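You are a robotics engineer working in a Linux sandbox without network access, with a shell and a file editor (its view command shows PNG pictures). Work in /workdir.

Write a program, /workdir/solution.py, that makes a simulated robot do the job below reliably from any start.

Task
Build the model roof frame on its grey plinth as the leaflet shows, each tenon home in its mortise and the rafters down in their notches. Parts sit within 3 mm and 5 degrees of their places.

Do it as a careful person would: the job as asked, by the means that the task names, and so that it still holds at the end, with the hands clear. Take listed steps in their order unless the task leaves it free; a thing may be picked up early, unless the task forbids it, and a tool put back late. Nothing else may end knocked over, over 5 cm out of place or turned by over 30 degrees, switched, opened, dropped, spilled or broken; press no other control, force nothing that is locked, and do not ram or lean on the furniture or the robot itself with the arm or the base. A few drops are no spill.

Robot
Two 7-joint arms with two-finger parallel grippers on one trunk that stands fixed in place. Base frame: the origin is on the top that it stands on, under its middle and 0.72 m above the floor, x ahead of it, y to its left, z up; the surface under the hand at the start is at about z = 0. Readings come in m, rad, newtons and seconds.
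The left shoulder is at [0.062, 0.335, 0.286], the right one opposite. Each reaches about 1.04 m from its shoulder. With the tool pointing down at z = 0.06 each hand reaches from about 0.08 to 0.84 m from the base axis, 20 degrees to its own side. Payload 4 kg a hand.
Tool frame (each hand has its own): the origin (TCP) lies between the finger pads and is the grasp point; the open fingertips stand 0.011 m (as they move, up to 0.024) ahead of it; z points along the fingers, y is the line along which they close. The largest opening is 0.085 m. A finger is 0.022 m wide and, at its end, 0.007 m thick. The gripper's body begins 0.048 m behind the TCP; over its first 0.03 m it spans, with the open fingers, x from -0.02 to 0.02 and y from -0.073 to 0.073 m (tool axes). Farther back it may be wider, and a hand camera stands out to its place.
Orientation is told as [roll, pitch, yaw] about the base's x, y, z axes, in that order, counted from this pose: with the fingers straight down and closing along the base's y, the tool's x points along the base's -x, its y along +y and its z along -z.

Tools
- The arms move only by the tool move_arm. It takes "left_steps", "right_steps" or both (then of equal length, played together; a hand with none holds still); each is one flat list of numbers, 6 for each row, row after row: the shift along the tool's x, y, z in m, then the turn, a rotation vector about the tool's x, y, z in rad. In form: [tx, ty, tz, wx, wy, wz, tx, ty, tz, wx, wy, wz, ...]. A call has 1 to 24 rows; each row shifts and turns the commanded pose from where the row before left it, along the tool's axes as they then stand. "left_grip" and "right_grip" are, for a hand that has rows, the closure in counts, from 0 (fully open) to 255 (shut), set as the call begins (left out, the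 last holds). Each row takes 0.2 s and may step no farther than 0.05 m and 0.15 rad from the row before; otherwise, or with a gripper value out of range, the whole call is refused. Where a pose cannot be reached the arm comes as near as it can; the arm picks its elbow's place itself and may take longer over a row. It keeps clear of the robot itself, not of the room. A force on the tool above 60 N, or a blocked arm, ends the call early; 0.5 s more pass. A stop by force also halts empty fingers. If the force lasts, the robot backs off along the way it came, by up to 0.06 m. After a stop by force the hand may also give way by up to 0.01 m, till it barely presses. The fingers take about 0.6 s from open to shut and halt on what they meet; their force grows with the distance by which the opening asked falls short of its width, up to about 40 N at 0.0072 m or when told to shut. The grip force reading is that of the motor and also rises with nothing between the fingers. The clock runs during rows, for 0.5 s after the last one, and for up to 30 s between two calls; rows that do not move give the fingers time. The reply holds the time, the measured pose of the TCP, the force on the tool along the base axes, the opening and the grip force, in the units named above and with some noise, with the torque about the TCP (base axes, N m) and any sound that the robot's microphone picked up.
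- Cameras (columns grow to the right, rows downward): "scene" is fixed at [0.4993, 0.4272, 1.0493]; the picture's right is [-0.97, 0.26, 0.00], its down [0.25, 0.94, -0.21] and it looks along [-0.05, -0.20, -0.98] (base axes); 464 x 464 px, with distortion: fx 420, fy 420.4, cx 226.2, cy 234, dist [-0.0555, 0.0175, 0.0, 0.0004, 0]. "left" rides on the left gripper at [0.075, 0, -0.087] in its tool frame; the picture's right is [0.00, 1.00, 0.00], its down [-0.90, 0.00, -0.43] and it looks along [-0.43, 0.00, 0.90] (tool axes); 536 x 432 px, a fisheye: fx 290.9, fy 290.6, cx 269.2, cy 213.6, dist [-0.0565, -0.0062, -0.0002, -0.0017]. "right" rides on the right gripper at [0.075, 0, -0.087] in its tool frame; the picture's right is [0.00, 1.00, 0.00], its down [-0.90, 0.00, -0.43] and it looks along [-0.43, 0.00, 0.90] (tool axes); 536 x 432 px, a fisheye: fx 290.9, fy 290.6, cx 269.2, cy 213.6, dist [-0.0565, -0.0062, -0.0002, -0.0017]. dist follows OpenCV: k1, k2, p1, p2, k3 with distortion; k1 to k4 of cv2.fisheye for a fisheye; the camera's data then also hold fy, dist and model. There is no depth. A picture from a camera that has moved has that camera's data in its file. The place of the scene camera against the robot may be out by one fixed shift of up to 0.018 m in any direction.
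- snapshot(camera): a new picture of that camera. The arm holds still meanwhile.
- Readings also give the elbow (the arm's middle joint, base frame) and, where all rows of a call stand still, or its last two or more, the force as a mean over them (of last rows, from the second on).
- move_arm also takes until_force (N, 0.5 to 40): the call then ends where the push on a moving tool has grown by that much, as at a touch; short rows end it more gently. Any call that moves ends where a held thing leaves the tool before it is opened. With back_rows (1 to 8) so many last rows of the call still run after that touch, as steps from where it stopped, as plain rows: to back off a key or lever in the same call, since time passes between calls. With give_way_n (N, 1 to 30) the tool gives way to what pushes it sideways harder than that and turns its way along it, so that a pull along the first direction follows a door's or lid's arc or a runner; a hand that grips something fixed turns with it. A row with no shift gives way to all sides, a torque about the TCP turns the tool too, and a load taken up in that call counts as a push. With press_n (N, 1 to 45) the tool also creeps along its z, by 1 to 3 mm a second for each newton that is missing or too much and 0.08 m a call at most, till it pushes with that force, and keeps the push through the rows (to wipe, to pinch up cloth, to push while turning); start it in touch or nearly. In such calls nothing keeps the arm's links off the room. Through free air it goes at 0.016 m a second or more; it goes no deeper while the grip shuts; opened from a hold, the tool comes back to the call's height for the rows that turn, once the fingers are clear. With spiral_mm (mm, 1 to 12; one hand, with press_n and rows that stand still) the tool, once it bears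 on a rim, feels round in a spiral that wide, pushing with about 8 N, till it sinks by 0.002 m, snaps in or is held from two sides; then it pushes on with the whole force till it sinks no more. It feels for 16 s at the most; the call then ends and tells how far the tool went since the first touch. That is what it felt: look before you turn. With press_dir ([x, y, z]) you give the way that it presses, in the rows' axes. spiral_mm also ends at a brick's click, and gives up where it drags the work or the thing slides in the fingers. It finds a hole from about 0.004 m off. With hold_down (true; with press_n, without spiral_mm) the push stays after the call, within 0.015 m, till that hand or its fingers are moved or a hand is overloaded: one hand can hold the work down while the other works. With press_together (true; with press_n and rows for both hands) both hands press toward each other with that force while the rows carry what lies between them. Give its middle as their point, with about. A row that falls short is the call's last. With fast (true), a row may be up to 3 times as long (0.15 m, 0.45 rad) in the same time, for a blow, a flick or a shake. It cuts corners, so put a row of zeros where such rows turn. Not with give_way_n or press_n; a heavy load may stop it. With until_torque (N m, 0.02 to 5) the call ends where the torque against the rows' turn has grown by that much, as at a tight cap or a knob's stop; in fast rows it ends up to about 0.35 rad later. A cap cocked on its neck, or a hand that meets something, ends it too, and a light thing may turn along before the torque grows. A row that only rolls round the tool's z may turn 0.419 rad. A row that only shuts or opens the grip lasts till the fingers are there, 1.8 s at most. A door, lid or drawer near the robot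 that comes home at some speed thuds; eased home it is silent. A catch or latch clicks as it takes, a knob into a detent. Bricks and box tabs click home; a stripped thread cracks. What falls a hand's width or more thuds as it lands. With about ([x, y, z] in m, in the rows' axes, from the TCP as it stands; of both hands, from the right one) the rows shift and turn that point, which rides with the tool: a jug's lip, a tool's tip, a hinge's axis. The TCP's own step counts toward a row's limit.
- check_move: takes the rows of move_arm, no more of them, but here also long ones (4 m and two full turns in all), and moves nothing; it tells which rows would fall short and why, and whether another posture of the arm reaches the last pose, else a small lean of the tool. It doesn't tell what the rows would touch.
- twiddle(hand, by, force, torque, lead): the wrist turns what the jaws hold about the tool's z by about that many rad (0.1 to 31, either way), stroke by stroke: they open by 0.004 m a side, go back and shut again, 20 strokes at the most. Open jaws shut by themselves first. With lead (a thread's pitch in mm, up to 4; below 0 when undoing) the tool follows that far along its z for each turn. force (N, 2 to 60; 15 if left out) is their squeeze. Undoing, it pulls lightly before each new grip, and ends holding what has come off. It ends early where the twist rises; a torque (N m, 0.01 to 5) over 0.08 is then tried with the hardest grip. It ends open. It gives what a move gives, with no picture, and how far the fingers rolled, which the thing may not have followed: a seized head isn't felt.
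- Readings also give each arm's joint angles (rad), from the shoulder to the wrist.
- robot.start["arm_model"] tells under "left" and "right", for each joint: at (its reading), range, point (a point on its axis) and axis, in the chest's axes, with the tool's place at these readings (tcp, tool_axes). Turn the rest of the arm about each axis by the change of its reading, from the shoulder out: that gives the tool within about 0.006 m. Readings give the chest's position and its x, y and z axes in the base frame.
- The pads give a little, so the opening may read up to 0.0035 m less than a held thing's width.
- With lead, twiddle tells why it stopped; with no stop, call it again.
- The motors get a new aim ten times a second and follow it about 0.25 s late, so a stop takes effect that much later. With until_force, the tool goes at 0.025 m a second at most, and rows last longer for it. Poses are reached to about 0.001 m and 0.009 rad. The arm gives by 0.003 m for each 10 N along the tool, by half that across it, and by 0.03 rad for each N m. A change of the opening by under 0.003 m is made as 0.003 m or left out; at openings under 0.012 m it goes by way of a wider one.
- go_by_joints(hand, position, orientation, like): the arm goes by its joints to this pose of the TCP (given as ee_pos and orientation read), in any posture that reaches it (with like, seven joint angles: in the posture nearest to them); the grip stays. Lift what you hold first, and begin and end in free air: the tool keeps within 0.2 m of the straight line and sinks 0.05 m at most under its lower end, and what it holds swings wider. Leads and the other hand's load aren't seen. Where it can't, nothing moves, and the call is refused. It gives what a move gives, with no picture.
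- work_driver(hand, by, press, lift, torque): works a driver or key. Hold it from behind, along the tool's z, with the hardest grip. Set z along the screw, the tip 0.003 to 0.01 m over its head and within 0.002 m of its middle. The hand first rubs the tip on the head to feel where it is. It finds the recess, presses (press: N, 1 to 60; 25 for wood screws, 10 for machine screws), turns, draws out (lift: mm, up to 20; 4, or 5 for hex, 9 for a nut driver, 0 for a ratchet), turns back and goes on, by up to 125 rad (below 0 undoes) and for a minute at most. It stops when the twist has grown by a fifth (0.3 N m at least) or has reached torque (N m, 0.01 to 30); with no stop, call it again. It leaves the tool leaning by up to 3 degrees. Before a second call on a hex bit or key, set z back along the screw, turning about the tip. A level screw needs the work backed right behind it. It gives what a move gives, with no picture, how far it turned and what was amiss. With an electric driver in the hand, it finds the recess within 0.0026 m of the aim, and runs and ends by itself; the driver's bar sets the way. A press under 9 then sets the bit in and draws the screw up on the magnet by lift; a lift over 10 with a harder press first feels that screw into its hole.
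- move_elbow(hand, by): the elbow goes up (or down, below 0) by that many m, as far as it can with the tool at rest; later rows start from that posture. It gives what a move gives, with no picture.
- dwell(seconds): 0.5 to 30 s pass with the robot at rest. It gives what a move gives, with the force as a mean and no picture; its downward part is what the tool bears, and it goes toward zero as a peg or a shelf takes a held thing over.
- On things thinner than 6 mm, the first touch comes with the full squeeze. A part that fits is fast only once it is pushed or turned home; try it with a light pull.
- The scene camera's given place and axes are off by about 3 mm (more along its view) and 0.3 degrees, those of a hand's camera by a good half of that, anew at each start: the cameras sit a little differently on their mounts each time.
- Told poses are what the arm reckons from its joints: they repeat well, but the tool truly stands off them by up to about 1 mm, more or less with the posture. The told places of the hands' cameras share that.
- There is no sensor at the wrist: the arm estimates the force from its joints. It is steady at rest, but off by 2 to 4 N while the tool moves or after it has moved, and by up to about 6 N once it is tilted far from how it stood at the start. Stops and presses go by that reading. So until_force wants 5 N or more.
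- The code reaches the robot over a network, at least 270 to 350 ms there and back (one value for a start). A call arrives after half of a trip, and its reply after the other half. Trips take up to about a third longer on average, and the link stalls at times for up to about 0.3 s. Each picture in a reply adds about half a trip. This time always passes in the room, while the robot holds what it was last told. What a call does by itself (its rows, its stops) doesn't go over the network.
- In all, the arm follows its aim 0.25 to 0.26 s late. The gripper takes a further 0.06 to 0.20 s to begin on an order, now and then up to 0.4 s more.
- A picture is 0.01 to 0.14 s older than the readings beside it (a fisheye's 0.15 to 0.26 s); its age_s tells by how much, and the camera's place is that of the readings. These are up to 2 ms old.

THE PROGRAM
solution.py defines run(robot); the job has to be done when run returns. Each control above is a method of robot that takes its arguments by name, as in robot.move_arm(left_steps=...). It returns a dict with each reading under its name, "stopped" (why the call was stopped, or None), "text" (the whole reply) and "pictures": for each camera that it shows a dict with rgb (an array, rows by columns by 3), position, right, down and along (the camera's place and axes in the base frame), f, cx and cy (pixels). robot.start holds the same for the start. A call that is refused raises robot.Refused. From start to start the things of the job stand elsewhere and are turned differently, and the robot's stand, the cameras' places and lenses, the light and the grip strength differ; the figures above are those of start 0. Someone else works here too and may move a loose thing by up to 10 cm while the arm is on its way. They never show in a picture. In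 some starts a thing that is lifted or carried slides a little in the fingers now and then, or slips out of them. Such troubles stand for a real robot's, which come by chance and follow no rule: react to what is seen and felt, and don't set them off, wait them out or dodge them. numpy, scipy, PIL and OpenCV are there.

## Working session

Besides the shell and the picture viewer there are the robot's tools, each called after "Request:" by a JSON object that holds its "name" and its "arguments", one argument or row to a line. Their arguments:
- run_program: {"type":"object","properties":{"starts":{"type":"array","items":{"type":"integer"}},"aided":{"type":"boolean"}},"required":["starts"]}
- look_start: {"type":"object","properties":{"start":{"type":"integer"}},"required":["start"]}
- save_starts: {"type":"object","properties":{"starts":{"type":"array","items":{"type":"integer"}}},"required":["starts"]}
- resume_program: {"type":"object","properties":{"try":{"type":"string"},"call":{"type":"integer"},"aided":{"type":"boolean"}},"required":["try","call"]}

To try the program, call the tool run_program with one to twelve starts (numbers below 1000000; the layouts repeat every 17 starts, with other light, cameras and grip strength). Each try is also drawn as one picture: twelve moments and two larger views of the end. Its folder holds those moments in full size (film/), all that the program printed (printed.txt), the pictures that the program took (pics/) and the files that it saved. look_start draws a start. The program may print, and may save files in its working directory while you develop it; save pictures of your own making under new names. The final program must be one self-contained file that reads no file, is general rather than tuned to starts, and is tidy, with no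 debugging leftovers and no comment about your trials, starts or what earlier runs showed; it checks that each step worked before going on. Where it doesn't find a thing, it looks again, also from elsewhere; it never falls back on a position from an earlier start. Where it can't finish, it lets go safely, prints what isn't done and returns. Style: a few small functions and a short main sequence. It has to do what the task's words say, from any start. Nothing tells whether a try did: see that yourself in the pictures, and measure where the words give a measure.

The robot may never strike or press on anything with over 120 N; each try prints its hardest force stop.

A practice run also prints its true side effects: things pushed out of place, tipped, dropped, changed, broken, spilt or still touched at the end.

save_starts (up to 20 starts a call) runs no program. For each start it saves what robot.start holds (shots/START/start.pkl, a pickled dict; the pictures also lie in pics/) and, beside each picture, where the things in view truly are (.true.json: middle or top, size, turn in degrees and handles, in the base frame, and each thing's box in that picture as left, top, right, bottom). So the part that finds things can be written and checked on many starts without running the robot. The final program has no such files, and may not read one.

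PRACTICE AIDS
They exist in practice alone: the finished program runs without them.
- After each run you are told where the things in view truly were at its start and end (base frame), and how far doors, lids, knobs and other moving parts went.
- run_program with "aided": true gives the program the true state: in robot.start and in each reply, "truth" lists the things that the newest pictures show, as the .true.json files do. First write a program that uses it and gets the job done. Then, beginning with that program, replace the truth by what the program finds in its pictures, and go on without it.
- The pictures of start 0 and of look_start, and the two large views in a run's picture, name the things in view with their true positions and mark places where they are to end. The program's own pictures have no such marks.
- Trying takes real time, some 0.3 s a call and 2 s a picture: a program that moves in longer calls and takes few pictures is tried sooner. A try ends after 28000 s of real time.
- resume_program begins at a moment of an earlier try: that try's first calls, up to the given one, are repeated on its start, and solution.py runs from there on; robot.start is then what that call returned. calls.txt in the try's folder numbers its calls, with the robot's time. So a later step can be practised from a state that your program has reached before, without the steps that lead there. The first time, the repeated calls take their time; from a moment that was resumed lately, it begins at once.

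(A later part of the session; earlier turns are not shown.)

View /workdir/v/a.png

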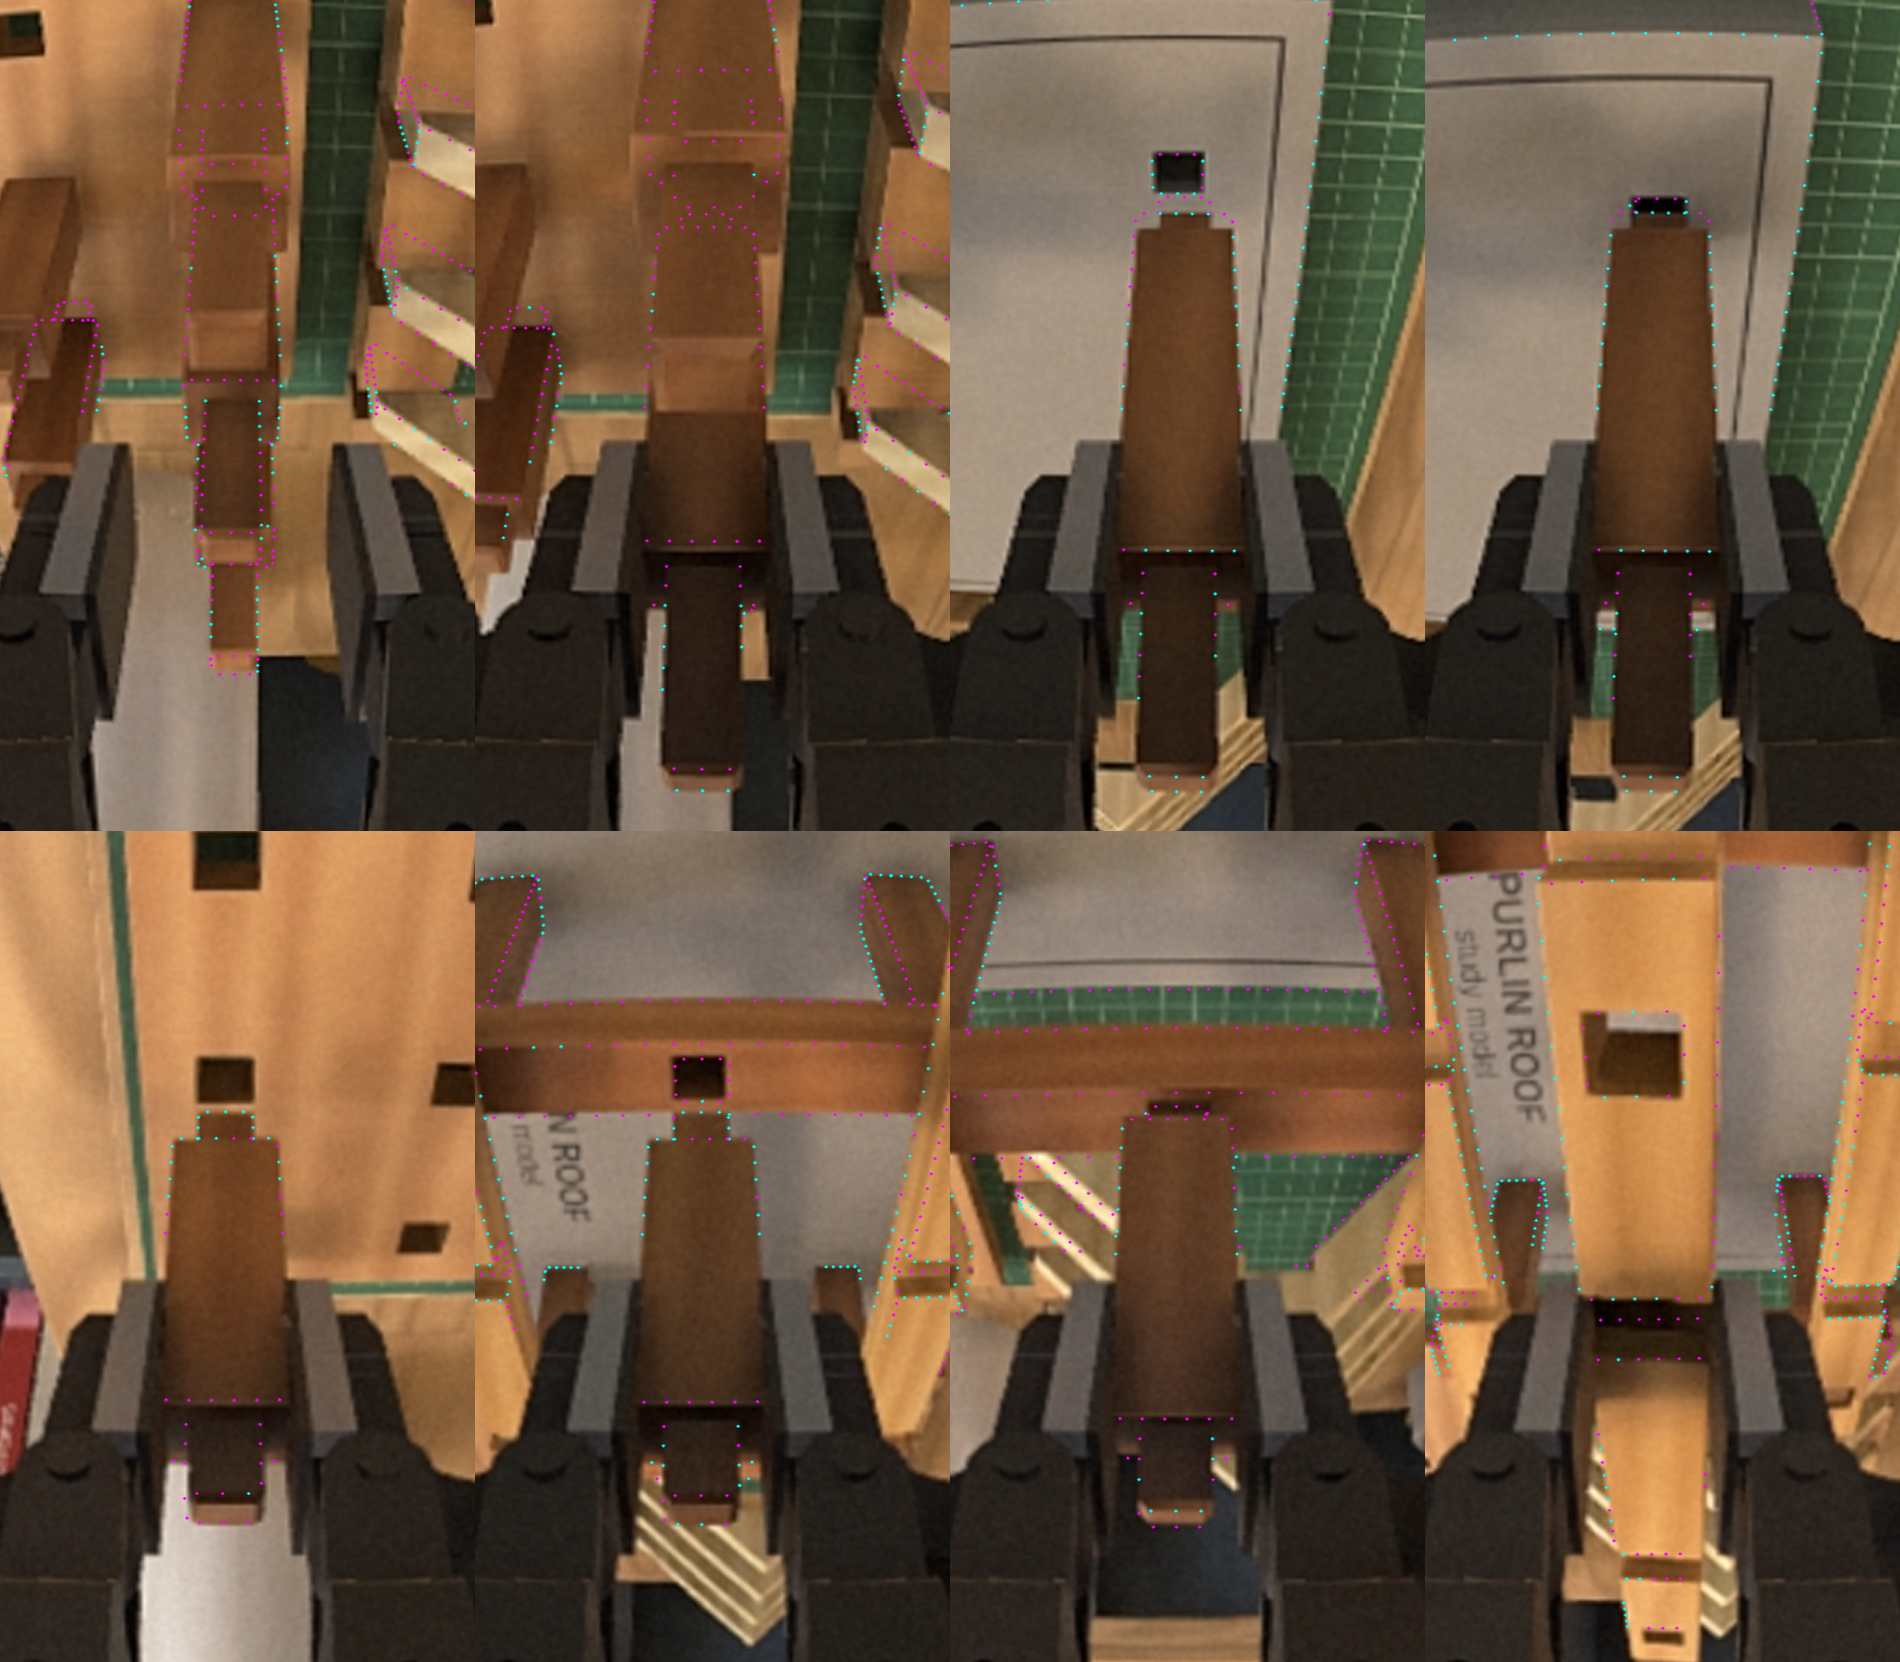

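```bash
cd /workdir && cat mk.sh && wc -l src/*.py && cat src/a_head.py src/b_shapes.py src/c_vision.py
```

```text
#!/bin/bash
# mk.sh dev "troubles=1,resume=('009_start0',105),until=6,recover=1" | mk.sh final
cd /workdir
if [ "$1" = final ]; then cat src/*.py | grep -v '# dbg$' | sed 's/^     \([a-z]\)/    \1/' > solution.py
else cat src/*.py devhook.py | sed "s/^#CFG/CFG.update($2)/" > solution.py; fi
python -m py_compile solution.py && wc -l solution.py
   58 src/a_head.py
  122 src/b_shapes.py
  169 src/c_vision.py
  105 src/d_arm.py
  229 src/e_find.py
  130 src/f_plan.py
  348 src/g_job.py
   24 src/h_main.py
 1185 total
"""Builds the model roof frame. Lengths are in mm, poses are 4x4 matrices in the base frame."""
import functools
import itertools

import cv2
import numpy as np
from scipy.spatial import cKDTree
from scipy.spatial.transform import Rotation

X, Y, Z = np.eye(3)


# ---------------------------------------------------------------- poses

def shift(x=0., y=0., z=0.):
    T = np.eye(4)
    T[:3, 3] = x, y, z
    return T


def twist(d):
    """Pose from a shift and a rotation vector."""
    T = shift(*d[:3])
    T[:3, :3] = cv2.Rodrigues(np.array(d[3:], float))[0]
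    return T


def turn(axis, degrees):
    return twist(np.r_[0, 0, 0, np.radians(degrees) * np.asarray(axis)])


def inv(T):
    return np.linalg.inv(T)


def gap(A, B):
    """Shift and rotation vector that lead from pose A to pose B, in A's axes."""
    D = inv(A) @ B
    return np.r_[D[:3, 3], Rotation.from_matrix(D[:3, :3]).as_rotvec()]


def apply(T, points):
    return np.asarray(points, float) @ T[:3, :3].T + T[:3, 3]


def norm(v):
    return np.linalg.norm(v, axis=-1)


def heading(T):
    return np.degrees(np.arctan2(T[1, 0], T[0, 0]))


def spread(mm, degrees):
    """Uncertainty of a pose along and about its own axes."""
    return np.r_[np.broadcast_to(mm, 3), np.radians(np.broadcast_to(degrees, 3))]


# ---------------------------------------------------------------- shapes of the parts

MORTISE = 10.8


def box(centre, size, pitch=0.):
    return shift(*centre) @ turn(Y, pitch), np.array(size, float) / 2


def prism(outline, width):
    """Edges (start, end, normals of both faces, concave) of an anticlockwise x-z outline drawn out along y."""
    corners = [np.array([x, 0., z]) for x, z in outline]
    sides = [b - a for a, b in zip(corners, corners[1:] + corners[:1])]
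    normals = [np.array([s[2], 0, -s[0]]) / norm(s) for s in sides]
    edges = []
    for i, (a, side, normal) in enumerate(zip(corners, sides, normals)):
        half = Y * width / 2
        edges += [(a + s * half, a + side + s * half, normal, s * Y, False) for s in (-1, 1)]
        edges.append((a - half, a + half, normal, normals[i - 1], side @ normals[i - 1] > 0))
    return edges


def slab(length, width, bottom, top):
    return prism([(-length / 2, bottom), (length / 2, bottom), (length / 2, top), (-length / 2, top)], width)


def rims(centres, z, up):
    ring = np.array([(-1, -1, 0), (1, -1, 0), (1, 1, 0), (-1, 1, 0), (-1, -1, 0)]) * MORTISE / 2
    return [(a + (x, y, z), b + (x, y, z), up * Z, up * Z, False)
            for x, y in centres for a, b in zip(ring, ring[1:])]


class Shape:
    """Points along a part's edges, to be matched with pictures, and the boxes that fill it."""

    def __init__(self, name, edges, boxes):
        self.name, self.boxes = name, boxes
        self.core = np.vstack([apply(frame, np.outer(np.linspace(-.8, .8, 2 + int(half.max() / 8)),
                                                     half * (np.arange(3) == half.argmax()))) for frame, half in boxes])
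        rows = []
        for number, (a, b, n1, n2, concave) in enumerate(edges):
            length = norm(b - a)
            count = int(np.clip(length / 3, 1, 6 + length / 7))
            for s in (np.arange(count) + .5) / count:
                rows.append(np.r_[a + s * (b - a), (b - a) / length, n1, n2, concave, number, length])
        rows = np.array(rows)
        self.points, self.tangents, self.n1, self.n2 = np.split(rows[:, :12], 4, axis=1)
        self.concave, self.edge, self.length = rows[:, 12] > 0, rows[:, 13], rows[:, 14]
        self.low, self.high = self.points.min(0), self.points.max(0)


def post_shape(name, foot, body, head):
    levels = np.cumsum([0, foot, body, head]) - (foot + body + head) / 2
    pieces = list(zip((10, 18, 10), levels, levels[1:]))
    edges = [e for w, a, b in pieces for e in slab(w, w, a, b)
             if w == 18 or not (e[0][2] == e[1][2] and e[0][2] in levels[1:3])]
    return Shape(name, edges, [box((0, 0, (a + b) / 2), (w, w, b - a)) for w, a, b in pieces])


def tie_shape():
    edges = slab(150, 18, -8, 8) + rims([(-55, 0), (0, 0), (55, 0)], 8, 1) + rims([(-55, 0), (55, 0)], -8, -1)
    return Shape('tie beam', edges, [box((0, 0, 0), (150, 18, 16))])


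def purlin_shape(notch=13.2, floor=0.):
    cuts = [x + s * notch / 2 for x in NOTCHES for s in (-1, 1)]
    top = [(x, z) for i, x in enumerate(cuts) for z in ((floor, 8) if i % 2 else (8, floor))]
    edges = prism([(-128, 8), (-128, -8), (128, -8), (128, 8)] + top[::-1], 18)
    edges += rims([(-85, 0), (85, 0)], 8, 1) + rims([(-85, 0), (85, 0)], -8, -1)
    ends = np.reshape([-128] + cuts + [128], (-1, 2))
    lands = [box(((a + b) / 2, 0, 0), (b - a, 18, 16)) for a, b in ends]
    return Shape('notched beam', edges, [box((0, 0, (floor - 8) / 2), (256, 18, floor + 8))] + lands)


def rafter_shape():
    half = [(9.6, 26), (9.6, 21), (54.6, -24), (64.6, -24), (64.6, -34), (84, -53.4), (84, -56), (88, -56), (88, -32)]
    outline = half + [(0, 56)] + [(-x, z) for x, z in half[::-1]]
    legs = [box((s * 41, 0, 2.4), (108, 12, 18), s * 45) for s in (-1, 1)]
    return Shape('rafter pair', prism(outline, 12), legs + [box((0, 0, 42), (19, 12, 19), 45)])


NOTCHES = (-112, -40, 40, 112)
SOCKETS = [(x, y) for x in (-85, 85) for y in (-55, 55)]
PLINTH = Shape('plinth', slab(256, 168, -22, 0) + rims(SOCKETS, 0, 1), [box((0, 0, -11), (256, 168, 22))])
LONG = post_shape('long post', 10, 70, 31)
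SHORT = post_shape('short post', 12, 52, 12)
TIE, PURLIN, RAFTER = tie_shape(), purlin_shape(), rafter_shape()


def hand_boxes(opening):
    """The camera, then the gripper, in the tool's frame."""
    tip = 24.5 - 13.5 * (opening / 85) ** 3
    inner = opening / 2
    boxes = [box((83, 0, -100), (40, 44, 40)), box((-42, 0, -103), (28, 40, 46)),
             box((0, 0, -74), (40, 134 + opening / 5, 46)), box((0, 0, -200), (84, 84, 215))]
    for s in (-1, 1):
        boxes += [box((0, s * (inner + 3.8), tip - 19), (22, 7.6, 38)),
                  box((0, s * (inner + 7.3), tip - 25), (18, 14.6, 38)),
                  box((0, s * (inner + 12), tip - 50), (34, 26, 20)),
                  box((0, s * (inner + 50) / 2, tip - 69), (38, 50 - inner + opening / 2, 20))]
    return boxes


def placed(T, boxes):
    return [(T @ frame, half) for frame, half in boxes]


def hidden(points, eye, boxes):
    """Which points lie behind or inside any of the boxes, seen from the eye."""
    out = np.zeros(len(points), bool)
    for frame, half in boxes:
        start = (points - frame[:3, 3]) @ frame[:3, :3]
        ray = (eye - frame[:3, 3]) @ frame[:3, :3] - start + 1e-9
        a, b = (-half - start) / ray, (half - start) / ray
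        out |= np.maximum(np.minimum(a, b).max(1), 0) < np.minimum(np.maximum(a, b).min(1), 1)
    return out


def grown(boxes, by):
    return [(frame, half + by) for frame, half in boxes]


# ---------------------------------------------------------------- fitting shapes to pictures

class Frame:
    """A pose that the pictures may adjust."""

    def __init__(self, T):
        self.T = T


class Part(Frame):
    """A part; while it is held, its pose counts from the tool."""

    def __init__(self, shape, T, held=False):
        self.shape, self.T, self.held = shape, T, held

    def boxes(self):
        return placed(self.T, self.shape.boxes)


def camera_pose(picture):
    axes = np.array([picture['right'], picture['down'], picture['along']], float).T
    T = shift(*np.array(picture['position']) * 1000)
    T[:3, :3] = Rotation.from_matrix(axes).as_matrix()
    return T


class View(Frame):
    """A picture, with the pose of the tool that carried the camera on its mount."""

    def __init__(self, picture, tool, mount, opening=None):
        self.lens, self.told, self.T, self.mount = picture, tool, tool, mount
        self.rgb = picture['rgb'].astype(np.float32)
        self.light = self.rgb ** 2
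        self.hand = [] if opening is None else hand_boxes(opening)[1:]
        self.fisheye = picture.get('model') == 'fisheye'

    def camera(self):
        return self.T @ self.mount.T

    def pose_of(self, part):
        return self.T @ part.T if part.held else part.T

    def project(self, points):
        x, y, z = np.moveaxis(apply(inv(self.camera()), points), -1, 0)
        k = self.lens.get('dist', np.zeros(5))
        if self.fisheye:
            r = np.hypot(x, y) + 1e-9
            angle = np.minimum(np.arctan2(r, z), 1.4)
            scale = angle * np.polyval(np.r_[k[3::-1], 1], angle ** 2) / r
            u, v = x * scale, y * scale
        else:
            x, y = x / z, y / z
            r2 = x * x + y * y
            scale = np.polyval([k[4], k[1], k[0], 1], r2)
            u = x * scale + 2 * k[2] * x * y + k[3] * (r2 + 2 * x * x)
            v = y * scale + 2 * k[3] * x * y + k[2] * (r2 + 2 * y * y)
        f = self.lens['f']
        return np.stack([u * f + self.lens['cx'], v * self.lens.get('fy', f) + self.lens['cy']], -1)

    def covers(self, uv, margin=5):
        size = np.array(self.rgb.shape[1::-1])
        inside = ((uv > margin) & (uv < size - 1 - margin)).all(-1)
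        return inside & (norm(uv - (self.lens['cx'], self.lens['cy'])) < 268 - margin) if self.fisheye else inside

    def sample(self, uv, image=None):
        flat = uv.reshape(len(uv), -1, 2).astype(np.float32)
        out = cv2.remap(self.rgb if image is None else image, flat[..., 0], flat[..., 1], cv2.INTER_LINEAR)
        return out.reshape(*uv.shape[:-1], -1)


def image_lines(view, points, tangents):
    """Where edge points fall in a picture, and the directions along and across the edge there."""
    uv = view.project(points)
    along = view.project(points + .1 * tangents) - uv
    scale = norm(along)[:, None] + 1e-12
    along = along / scale
    return uv, along, along[:, ::-1] * (1, -1), scale[:, 0] * 10


def visible(view, part, others=()):
    """Indices of the part's edge points that the picture should show clearly."""
    shape, T, eye = part.shape, view.pose_of(part), view.camera()[:3, 3]
    sight = apply(inv(T), eye) - shape.points
    front1, front2 = (sight * shape.n1).sum(1) > 0, (sight * shape.n2).sum(1) > 0
    index = np.flatnonzero(np.where(shape.concave, front1 & front2, front1 | front2))
    points = apply(T, shape.points[index])
    uv, along, across, scale = image_lines(view, points, shape.tangents[index] @ T[:3, :3].T)
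    cover = grown(placed(T, shape.boxes), -.15) + grown(placed(view.T, view.hand), 1.)
    for other in others:
        if other is not part:
            cover += grown(placed(view.pose_of(other), other.shape.boxes), -.15)
    keep = view.covers(uv) & (scale * shape.length[index] > 3) & ~hidden(points, eye, cover)
    index, uv, along, across = index[keep], uv[keep], along[keep], across[keep]
    if len(index) < 2:
        return index
    i, j = cKDTree(uv).query_pairs(9, output_type='ndarray').T
    apart = abs(((uv[i] - uv[j]) * across[i]).sum(1))
    crowded = (shape.edge[index[i]] != shape.edge[index[j]]) & (abs((along[i] * along[j]).sum(1)) > .97) \
        & (apart > .4) & (apart < 2.2)
    return np.delete(index, np.r_[i[crowded], j[crowded]])


def find_edges(view, uv, along, across, reach):
    """Offset (px) across each line to the best colour step nearby, and that step's strength."""
    offsets = np.arange(-np.ceil(reach) - 1.5, np.ceil(reach) + 1.6, .5)
    spots = uv[:, None, None] + offsets[:, None, None] * across[:, None, None] \
        + np.array([-1.5, -.5, .5, 1.5])[:, None] * along[:, None, None]
    profile = view.sample(spots, view.light).mean(2)
    level = np.sqrt(profile.mean((1, 2)) + 100)[:, None]
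    steps = norm(profile[:, 4:] - profile[:, :-4]) / (2 * level)
    before, step, after, offsets = steps[:, :-2], steps[:, 1:-1], steps[:, 2:], offsets[3:-3]
    worth = np.sqrt(step) * (step >= before) * (step > after) * np.exp(-(offsets / reach) ** 2)
    rows, best = np.arange(len(uv)), worth.argmax(1)
    a, b, c = before[rows, best], step[rows, best], after[rows, best]
    fraction = np.clip((c - a) / np.maximum(2 * (2 * b - a - c), 1e-6), -.5, .5)
    return offsets[best] + .5 * fraction, b * (worth[rows, best] > 0)


def edge_terms(view, part, index, reach):
    """Edge points, how their picture offsets change as they move, the offsets and their weights."""
    T = view.pose_of(part)
    points = apply(T, part.shape.points[index])
    uv, along, across, _ = image_lines(view, points, part.shape.tangents[index] @ T[:3, :3].T)
    slope = ((view.project(points[:, None] + .1 * np.eye(3)) - uv[:, None]) * across[:, None]).sum(-1) * 10
    offset, strength = find_edges(view, uv, along, across, reach)
    weight = strength ** 2 / (strength ** 2 + 20 ** 2) / (1 + (offset / (.3 * reach)) ** 2) ** 2
    return points, slope, offset, weight


def adjust(views, parts, free, others=(), reaches=(5, 4, 3, 2.5, 2, 1.5, 1.5, 1.2, 1.2)):
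    """Moves the free frames ({frame: spread}) until the parts' edges lie on those in the pictures."""
    frames = list(free)
    priors = [frame.T.copy() for frame in frames]
    firmness = np.concatenate([free[frame] for frame in frames]) ** -2.
    for step, reach in enumerate(reaches):
        if step % 4 == 0:
            seen = [(v, p, visible(v, p, [*parts, *others])) for v in views for p in parts]
        matrix = np.diag(firmness)
        pull = firmness * np.concatenate([gap(frame.T, prior) for frame, prior in zip(frames, priors)])
        for view, part, index in seen:
            if len(index) == 0:
                continue
            points, slope, offset, weight = edge_terms(view, part, index, reach)
            links = {part: (view.pose_of(part), 1), view.mount: (view.camera(), -1), view: (view.T, part.held - 1)}
            rows = np.zeros((len(index), len(frames), 6))
            for frame, (T, sign) in links.items():
                if frame in free:
                    lever = np.cross(points - T[:3, 3], slope)
                    rows[:, frames.index(frame)] = sign * np.c_[slope @ T[:3, :3], lever @ T[:3, :3]]
            rows, weight = rows.reshape(len(index), -1), weight / (.25 + .15 * reach) ** 2
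            matrix += rows.T @ (rows * weight[:, None])
            pull += rows.T @ (offset * weight)
        for frame, change in zip(frames, np.linalg.solve(matrix, pull).reshape(-1, 6)):
            frame.T = frame.T @ twist(change)


def support(views, part, others=()):
    """Share of the part's visible edge points that lie on an edge in the pictures, and their number."""
    hits = []
    for view in views:
        index = visible(view, part, others)
        if len(index):
            T = view.pose_of(part)
            lines = image_lines(view, apply(T, part.shape.points[index]), part.shape.tangents[index] @ T[:3, :3].T)
            offset, strength = find_edges(view, *lines[:3], 1.2)
            hits += list(np.clip((strength - 5) / 10, 0, 1) * (abs(offset) < .8))
    return (np.mean(hits) if hits else 0.), len(hits)
```

```bash
cd /workdir && cat src/d_arm.py src/e_find.py
```

```text
# ---------------------------------------------------------------- the arm

class Trouble(Exception):
    """A step went wrong; it may be tried again."""


def pointing_down(x, y, z, yaw):
    return shift(x, y, z) @ turn(Z, yaw) @ turn(Y, 180)


class Arm:
    """One arm: its commanded pose (aim), its measured pose (told) and its camera."""

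    def __init__(self, robot, side):
        self.robot, self.side = robot, side
        self.read(robot.start)
        self.aim = self.told
        model = robot.start['arm_model'][side]
        shoulder, elbow, wrist = np.array(model['point'])[1::2] * 1000
        self.shoulder = shoulder + np.array(robot.start['chest position']) * 1000
        self.upper, self.fore = norm(elbow - shoulder), norm(wrist - elbow)
        self.length = norm(np.array(model['tcp']) * 1000 - wrist)
        self.mount = Frame(inv(self.told) @ camera_pose(robot.start['pictures'][side]))

    def read(self, reply):
        self.told = shift(*np.array(reply[self.side + '_ee_pos']) * 1000)
        self.told[:3, :3] = Rotation.from_euler('xyz', reply[self.side + '_orientation']).as_matrix()
        self.told = self.told @ turn(Y, 180)
        self.opening = reply[self.side + '_width'] * 1000
        self.force = np.array(reply[self.side + '_force'])
        self.elbow = np.array(reply[self.side + '_elbow']) * 1000

    def posture(self, T):
        """Distance from shoulder to wrist, and the wrist's bend and roll (degrees), with the elbow up."""
        to_wrist = T[:3, 3] - self.length * T[:3, 2] - self.shoulder
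        span = norm(to_wrist)
        hinge = np.cross(Z, to_wrist) / norm(to_wrist[:2])
        droop = np.arccos(np.clip((span ** 2 + self.fore ** 2 - self.upper ** 2) / (2 * span * self.fore), -1, 1))
        forearm = turn(hinge, np.degrees(droop))[:3, :3] @ to_wrist / span
        axis = np.cross(T[:3, 2], forearm)
        return span, np.degrees(np.arccos(forearm @ T[:3, 2])), np.degrees(np.arctan2(axis @ T[:3, 0], axis @ T[:3, 1]))

    def reaches(self, T):
        span, bend, roll = self.posture(T)
        return 261 < span < self.upper + self.fore - 6 and 8 < bend < 110 and abs(roll) < 150

    def within_reach(self, T):
        """The pose shifted toward or away from the shoulder as far as the arm's reach needs."""
        *level, up = T[:3, 3] - self.length * T[:3, 2] - self.shoulder
        span = np.clip(norm([*level, up]), 262, self.upper + self.fore - 7)
        return shift(*np.array(level) * (np.sqrt(span ** 2 - up ** 2) / norm(level) - 1), 0) @ T

    def between(self, A, B, step=45.):
        """Poses from A to B on a straight line, rolling the way round that the wrist allows."""
        roll = self.posture(B)[2] - self.posture(A)[2]
        swing = gap(A, B @ turn(Z, -roll))[3:]
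        whole = norm(swing + np.radians(roll) * Z)
        count = int(max(norm(B[:3, 3] - A[:3, 3]) / step, whole / (step / 330)) - 1e-6) + 1
        poses = []
        for s in np.arange(1, count + 1) / count:
            poses.append(A @ twist(np.r_[0, 0, 0, swing * s]) @ turn(Z, roll * s))
            poses[-1][:3, 3] = A[:3, 3] + s * (B[:3, 3] - A[:3, 3])
        return poses

    def move(self, *goals, opening=None, step=45., **options):
        """Goes through the goals; returns why it stopped early, or None."""
        poses = [self.aim]
        for goal in goals:
            poses += self.between(poses[-1], goal, step)
        if opening is not None:
            options[self.side + '_grip'] = int(np.clip(255 - 3 * opening, 0, 255))
        for first in range(0, len(poses) - 1, 24):
            leg = poses[first:first + 25]
            rows = np.array([gap(a, b) for a, b in zip(leg, leg[1:])]) * np.repeat([.001, 1], 3)
            reply = self.robot.move_arm(**{self.side + '_steps': rows.ravel().tolist()}, **options)
            self.read(reply)
            self.aim = leg[-1]
            if reply['stopped'] or 'out of reach' in reply['text']:
                self.aim = self.stopped_at(leg) if 'as was asked' in str(reply['stopped']) else self.told
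                return reply['stopped'] or 'out of reach'
        drift = gap(self.aim, self.told)
        if norm(self.force) < 4.5 and norm(drift[:3]) < 3:
            self.aim = self.aim @ twist(.35 * drift)

    def stopped_at(self, leg):
        """The commanded pose after a touch: on the rows' line, as far along as the tool got."""
        poses = [T for a, b in zip(leg, leg[1:]) for T in self.between(a, b, max(.1, norm(gap(a, b)[:3]) / 20))]
        return min([leg[0]] + poses, key=lambda T: norm(T[:3, 3] - self.told[:3, 3]))

    def raise_elbow(self):
        """Brings the elbow back up if it has sagged to one side."""
        to_wrist = self.told[:3, 3] - self.length * self.told[:3, 2] - self.shoulder
        span = norm(to_wrist)
        along = min((span ** 2 + self.upper ** 2 - self.fore ** 2) / (2 * span), self.upper)
        top = self.shoulder[2] + (along * to_wrist[2] + np.sqrt(self.upper ** 2 - along ** 2) * norm(to_wrist[:2])) / span
        if top - self.elbow[2] > 20:
            print('  elbow', top - self.elbow[2], np.degrees(STATE['last']['left_joint angles']).round())  # dbg
            self.read(self.robot.move_elbow(hand=self.side, by=(top - self.elbow[2] - 3) / 1000))
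            print('  elbow', top - self.elbow[2], np.degrees(STATE['last']['left_joint angles']).round(), deg(gap(self.aim, self.told)))  # dbg

    def look(self):
        picture = self.robot.snapshot(camera=self.side)['pictures'][self.side]
        return View(picture, self.told, self.mount, self.opening)


# ---------------------------------------------------------------- finding things

def ground_points(area, step, z):
    x, y = np.meshgrid(np.arange(area[0], area[1], step), np.arange(area[2], area[3], step))
    return np.stack([x, y, np.full_like(x, z, float)], -1)


def greenness(rgb):
    return (rgb[..., 1] - rgb[..., 0]) / (rgb.sum(-1) + 30)


# Each wood's colour against the plinth's, as log red/green, log green/blue and log brightness, and the leeway.
WOODS = {LONG: ((.35, .5, -.8), (.17, .35, .6)), TIE: ((.33, .35, -.25), (.11, .25, .8)),
         PURLIN: ((.21, .45, -.1), (.14, .17, .8)), RAFTER: ((.06, .25, .1), (.2, .25, .7))}
WOODS[SHORT] = WOODS[LONG]


def likeness(view, rgb, shape):
    r, g, b = np.moveaxis(np.log((rgb + 2) / view.mount.white), -1, 0)
    colour, leeway = np.float32(WOODS[shape])
    return np.exp(-(((np.stack([r - g, g - b, g], -1) - colour) / leeway) ** 2).sum(-1))


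def outline(mask, points):
    """Pose, length and width of the rectangle round the mask's largest patch; None without one."""
    count, labels, stats, _ = cv2.connectedComponentsWithStats(mask.astype(np.uint8))
    if count < 2:
        return None
    patch = points[labels == 1 + stats[1:, cv2.CC_STAT_AREA].argmax()]
    (x, y), (a, b), angle = cv2.minAreaRect(patch[:, :2].astype(np.float32))
    angle = (angle + 90 * (b > a) + 90) % 180 - 90
    return shift(x, y, patch[0, 2]) @ turn(Z, angle), max(a, b), min(a, b)


def find_mat(view):
    points = ground_points((0, 1200, -600, 600), 4, 9)
    uv = view.project(points)
    green = (greenness(view.sample(uv)) > .04) & view.covers(uv) & (view.sample(uv)[..., 1] > view.sample(uv)[..., 2])
    return outline(cv2.morphologyEx(green.astype(np.uint8), cv2.MORPH_CLOSE, np.ones((11, 11))), points)


def find_plinth(views, mat):
    """The plinth's rough pose: the large grey patch on the mat."""
    points = apply(mat, ground_points((-340, 340, -150, 150), 2, 22))
    votes = seen = 0
    for view in views:
        uv = view.project(points)
        rgb = view.sample(uv)
        valid = view.covers(uv) & (rgb.max(-1) > 70)
        votes = votes + valid * (rgb.min(-1) > .65 * rgb.max(-1)) * (greenness(rgb) < .03)
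        seen = seen + valid
    grey = cv2.morphologyEx((votes > .5 * seen).astype(np.uint8), cv2.MORPH_OPEN, np.ones((5, 5)))
    return outline(grey, points)


class Evidence:
    """How well the pictures show a wood's colour, or an edge of some direction, over each spot of an area."""

    STEP, PAD, HALF, SCALE = 2, 66, 400, 230

    def __init__(self, views, area):
        self.corner = np.array(area[::2], float)
        self.size = ((np.array(area[1::2]) - self.corner) // self.STEP).astype(int)
        self.rays = ground_points((-self.HALF, self.HALF) * 2, 1, -self.SCALE) / self.SCALE
        self.views = views
        self.rgb, self.gradients, self.weights = zip(*map(self.straight_down, views))
        self.features, self.levels = {}, {}

    def straight_down(self, view):
        """Colours, gradients and weights of a picture redrawn as if it looked straight down."""
        eye = view.camera()[:3, 3]
        uv = view.project(eye + self.rays)
        rgb = view.sample(uv)
        coarse = eye + 400 * self.rays[4::8, 4::8]
        hand = hidden(coarse.reshape(-1, 3), eye, grown(placed(view.T, view.hand), 2)).reshape(coarse.shape[:2])
        weight = (view.covers(uv) & ~hand.repeat(8, 0).repeat(8, 1)) / norm(self.rays) ** 3
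        wood = cv2.dilate((greenness(rgb / view.mount.white * 170) < 0).astype(np.float32), np.ones((5, 5)))
        gx, gy = (cv2.Sobel(rgb, -1, *order, scale=.25) for order in ((1, 0), (0, 1)))
        return rgb, [(a * b).sum(-1) * wood for a, b in ((gx, gx), (gx, gy), (gy, gy))], weight.astype(np.float32)

    def edges(self, tangent):
        way = np.array(tangent[:2]) + (tangent[2] * self.rays[..., :2] if tangent[2] else 0)
        c, s = np.moveaxis(way / (norm(way)[..., None] + 1e-9), -1, 0).astype(np.float32)
        for xx, xy, yy in self.gradients:
            lengthwise = abs(c * c * xx + 2 * c * s * xy + s * s * yy)
            clear = np.maximum(np.sqrt(abs(xx + yy - lengthwise)) - np.sqrt(lengthwise) - 3, 0)
            yield cv2.dilate(clear / (clear + 10), np.ones((3, 3)))

    def level(self, z, feature):
        """The map at height z for a feature: a shape (its colour) or an edge's direction."""
        if feature not in self.features:
            maps = self.edges(feature) if isinstance(feature, tuple) else map(
                likeness, self.views, self.rgb, itertools.repeat(feature))
            self.features[feature] = [(255 * image).astype(np.uint8) for image in maps]
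        if (z, feature) not in self.levels:
            total, weights = 0, 1e-7
            for view, *images in zip(self.views, self.weights, self.features[feature]):
                eye = view.camera()[:3, 3]
                k = self.SCALE / max(eye[2] - z, 20)
                origin = (self.corner - self.PAD * self.STEP - eye[:2]) * k + self.HALF
                w, e = (cv2.warpAffine(image, np.c_[np.eye(2) * k * self.STEP, origin], self.size + 2 * self.PAD,
                                       flags=cv2.WARP_INVERSE_MAP | cv2.INTER_LINEAR) for image in images)
                total, weights = total + w * e * k, weights + w * k
            self.levels[z, feature] = (total / weights).astype(np.uint8)
        return self.levels[z, feature]

    def mean(self, points, features):
        total = np.zeros(self.size[::-1], np.uint16)
        for point, feature in zip(points, features):
            i, j = np.round(point[:2] / self.STEP).astype(int) + self.PAD
            total += self.level(round(point[2] / 3) * 3, feature)[j:j + self.size[1], i:i + self.size[0]]
        return total * np.float32(1 / 255 / len(points))

    def score(self, shape, T):
        """Match of the shape's colour and its upper and upright edges, for the pose T shifted to each spot."""
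        top = (np.maximum(shape.n1 @ T[2, :3], shape.n2 @ T[2, :3]) > .5) & ~shape.concave
        index = top | (abs(shape.tangents @ T[2, :3]) > .9) & (shape.length > 25)
        ways = shape.tangents[index] @ T[:3, :3].T
        ways = np.round(4 * ways * np.sign(ways @ (.0101, .1003, 1))[:, None]) + 0.
        edges = self.mean(apply(T, shape.points[index]), map(tuple, ways))
        return edges * (.3 + .7 * self.mean(apply(T, shape.core), itertools.repeat(shape)))

    def peaks(self, shape, poses, count):
        """The best few places of the shape, among the given poses and all their shifts."""
        best, which = np.zeros(self.size[::-1], np.float32), np.zeros(self.size[::-1], int)
        for number, T in enumerate(poses):
            score = self.score(shape, T)
            which[score > best] = number
            best = np.maximum(best, score)
        found = []
        for _ in range(count):
            j, i = np.unravel_index(best.argmax(), best.shape)
            found.append((best[j, i], shift(*(self.corner + self.STEP * np.array([i, j]))) @ poses[which[j, i]]))
            cv2.circle(best, (i, j), 5, 0, -1)
        return found


def resting(shape, R, ground):
    """The pose R raised so that the shape just touches the ground."""
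    return shift(0, 0, ground - apply(R, shape.points)[:, 2].min()) @ R


def paint(views, part, others):
    """How well the colours inside the part's outline fit its wood."""
    values = [0.]
    for view in views:
        points = apply(view.pose_of(part), part.shape.core)
        cover = placed(view.T, view.hand) + [b for other in others if other is not part for b in other.boxes()]
        uv = view.project(points)
        uv = uv[view.covers(uv) & ~hidden(points, view.camera()[:3, 3], cover)]
        if len(uv):
            values += list(likeness(view, view.sample(uv), part.shape))
    return np.mean(values)


def best_views(views, T, count=3):
    """The views that see a place from nearest and most steeply."""
    def rank(view):
        sight = view.camera()[:3, 3] - T[:3, 3]
        blocked = hidden(T[None, :3, 3], view.camera()[:3, 3], placed(view.T, view.hand))[0]
        return norm(sight) ** 2 / sight[2] * (1 + .5 * blocked + 2 * ~view.covers(view.project(T[:3, 3]), 30))
    return sorted(views, key=rank)[:count]


def loosely(T, mm=3., degrees=3.):
    """The spread of a resting part's pose: its height and lean are known better than its place and heading."""
    up = abs(T[2, :3])
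    return spread(mm * (1 - .6 * up), degrees * (.3 + .7 * up))


def in_fingers(T, mm, degrees):
    """The spread of a held part's pose: it can slide and turn on the pads, but hardly leave their plane."""
    across = abs(T[1, :3])
    return spread(mm + (.3 - mm) * across, .4 + (degrees - .4) * across)


def distance(points, boxes):
    """Least distance from the points to the boxes; below zero inside."""
    frames, halves = map(np.array, zip(*boxes))
    out = abs((points - frames[:, None, :3, 3]) @ frames[:, :3, :3]) - halves[:, None]
    return (norm(np.maximum(out, 0)) + np.minimum(out.max(-1), 0)).min()


def overlaps(part, others):
    return distance(apply(part.T, part.shape.core), [b for other in others for b in other.boxes()]) < 4.5


def settle(views, shape, T, others):
    """The part fitted near the pose T, on whichever of its long faces matches the pictures best."""
    rolls = {TIE: (0, 90, 180, 270), PURLIN: (0, 90, 180, 270)}.get(shape, (0,))
    fits = []
    for roll in rolls:
        part = Part(shape, T @ turn(X, roll))
        adjust(views, [part], {part: loosely(part.T, 4, 5)}, others, (4, 3, 3, 2, 2, 1.5, 1.2))
        share, count = support(views, part, others)
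        fits.append(((share - .4) * count, share, part))
    return max(fits, key=lambda fit: fit[0])[1:]


def find_parts(evidence, shape, poses, wanted, known):
    """Up to the wanted number of parts of one shape, clear of the known ones and of each other."""
    fits = []
    for _, T in evidence.peaks(shape, poses, wanted + 12):
        if len(fits) < wanted + 4 and not overlaps(Part(shape, T), known):
            views = best_views(evidence.views, T)
            share, part = settle(views, shape, T, known)
            colour = paint(views, part, known)
            if share > .5 and colour > .15:
                fits.append((share + .3 * colour, part))
    found = []
    for _, part in sorted(fits, key=lambda fit: -fit[0]):
        if len(found) < wanted and not overlaps(part, known + found):
            found.append(part)
    return found


def standing_poses(shape, plinth):
    """Posts and rafters in their holders, which are square to the plinth, and beams on the table or mat."""
    if shape in (TIE, PURLIN):
        return [resting(shape, turn(Z, yaw), ground) for yaw in np.arange(0, 180, 1.) for ground in (1, 10)]
    return [resting(shape, turn(Z, heading(plinth) + 90 * (shape is RAFTER)), 11)]


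def fallen_poses(shape, plinth):
    """A part lying flat on the table, the mat or the plinth."""
    flat = turn(Y, 90) if shape in (LONG, SHORT) else turn(X, 90)
    return [resting(shape, turn(Z, yaw) @ flat, ground) for yaw in np.arange(0, 360, 2.) for ground in (0, 9, 20, 31)]
```

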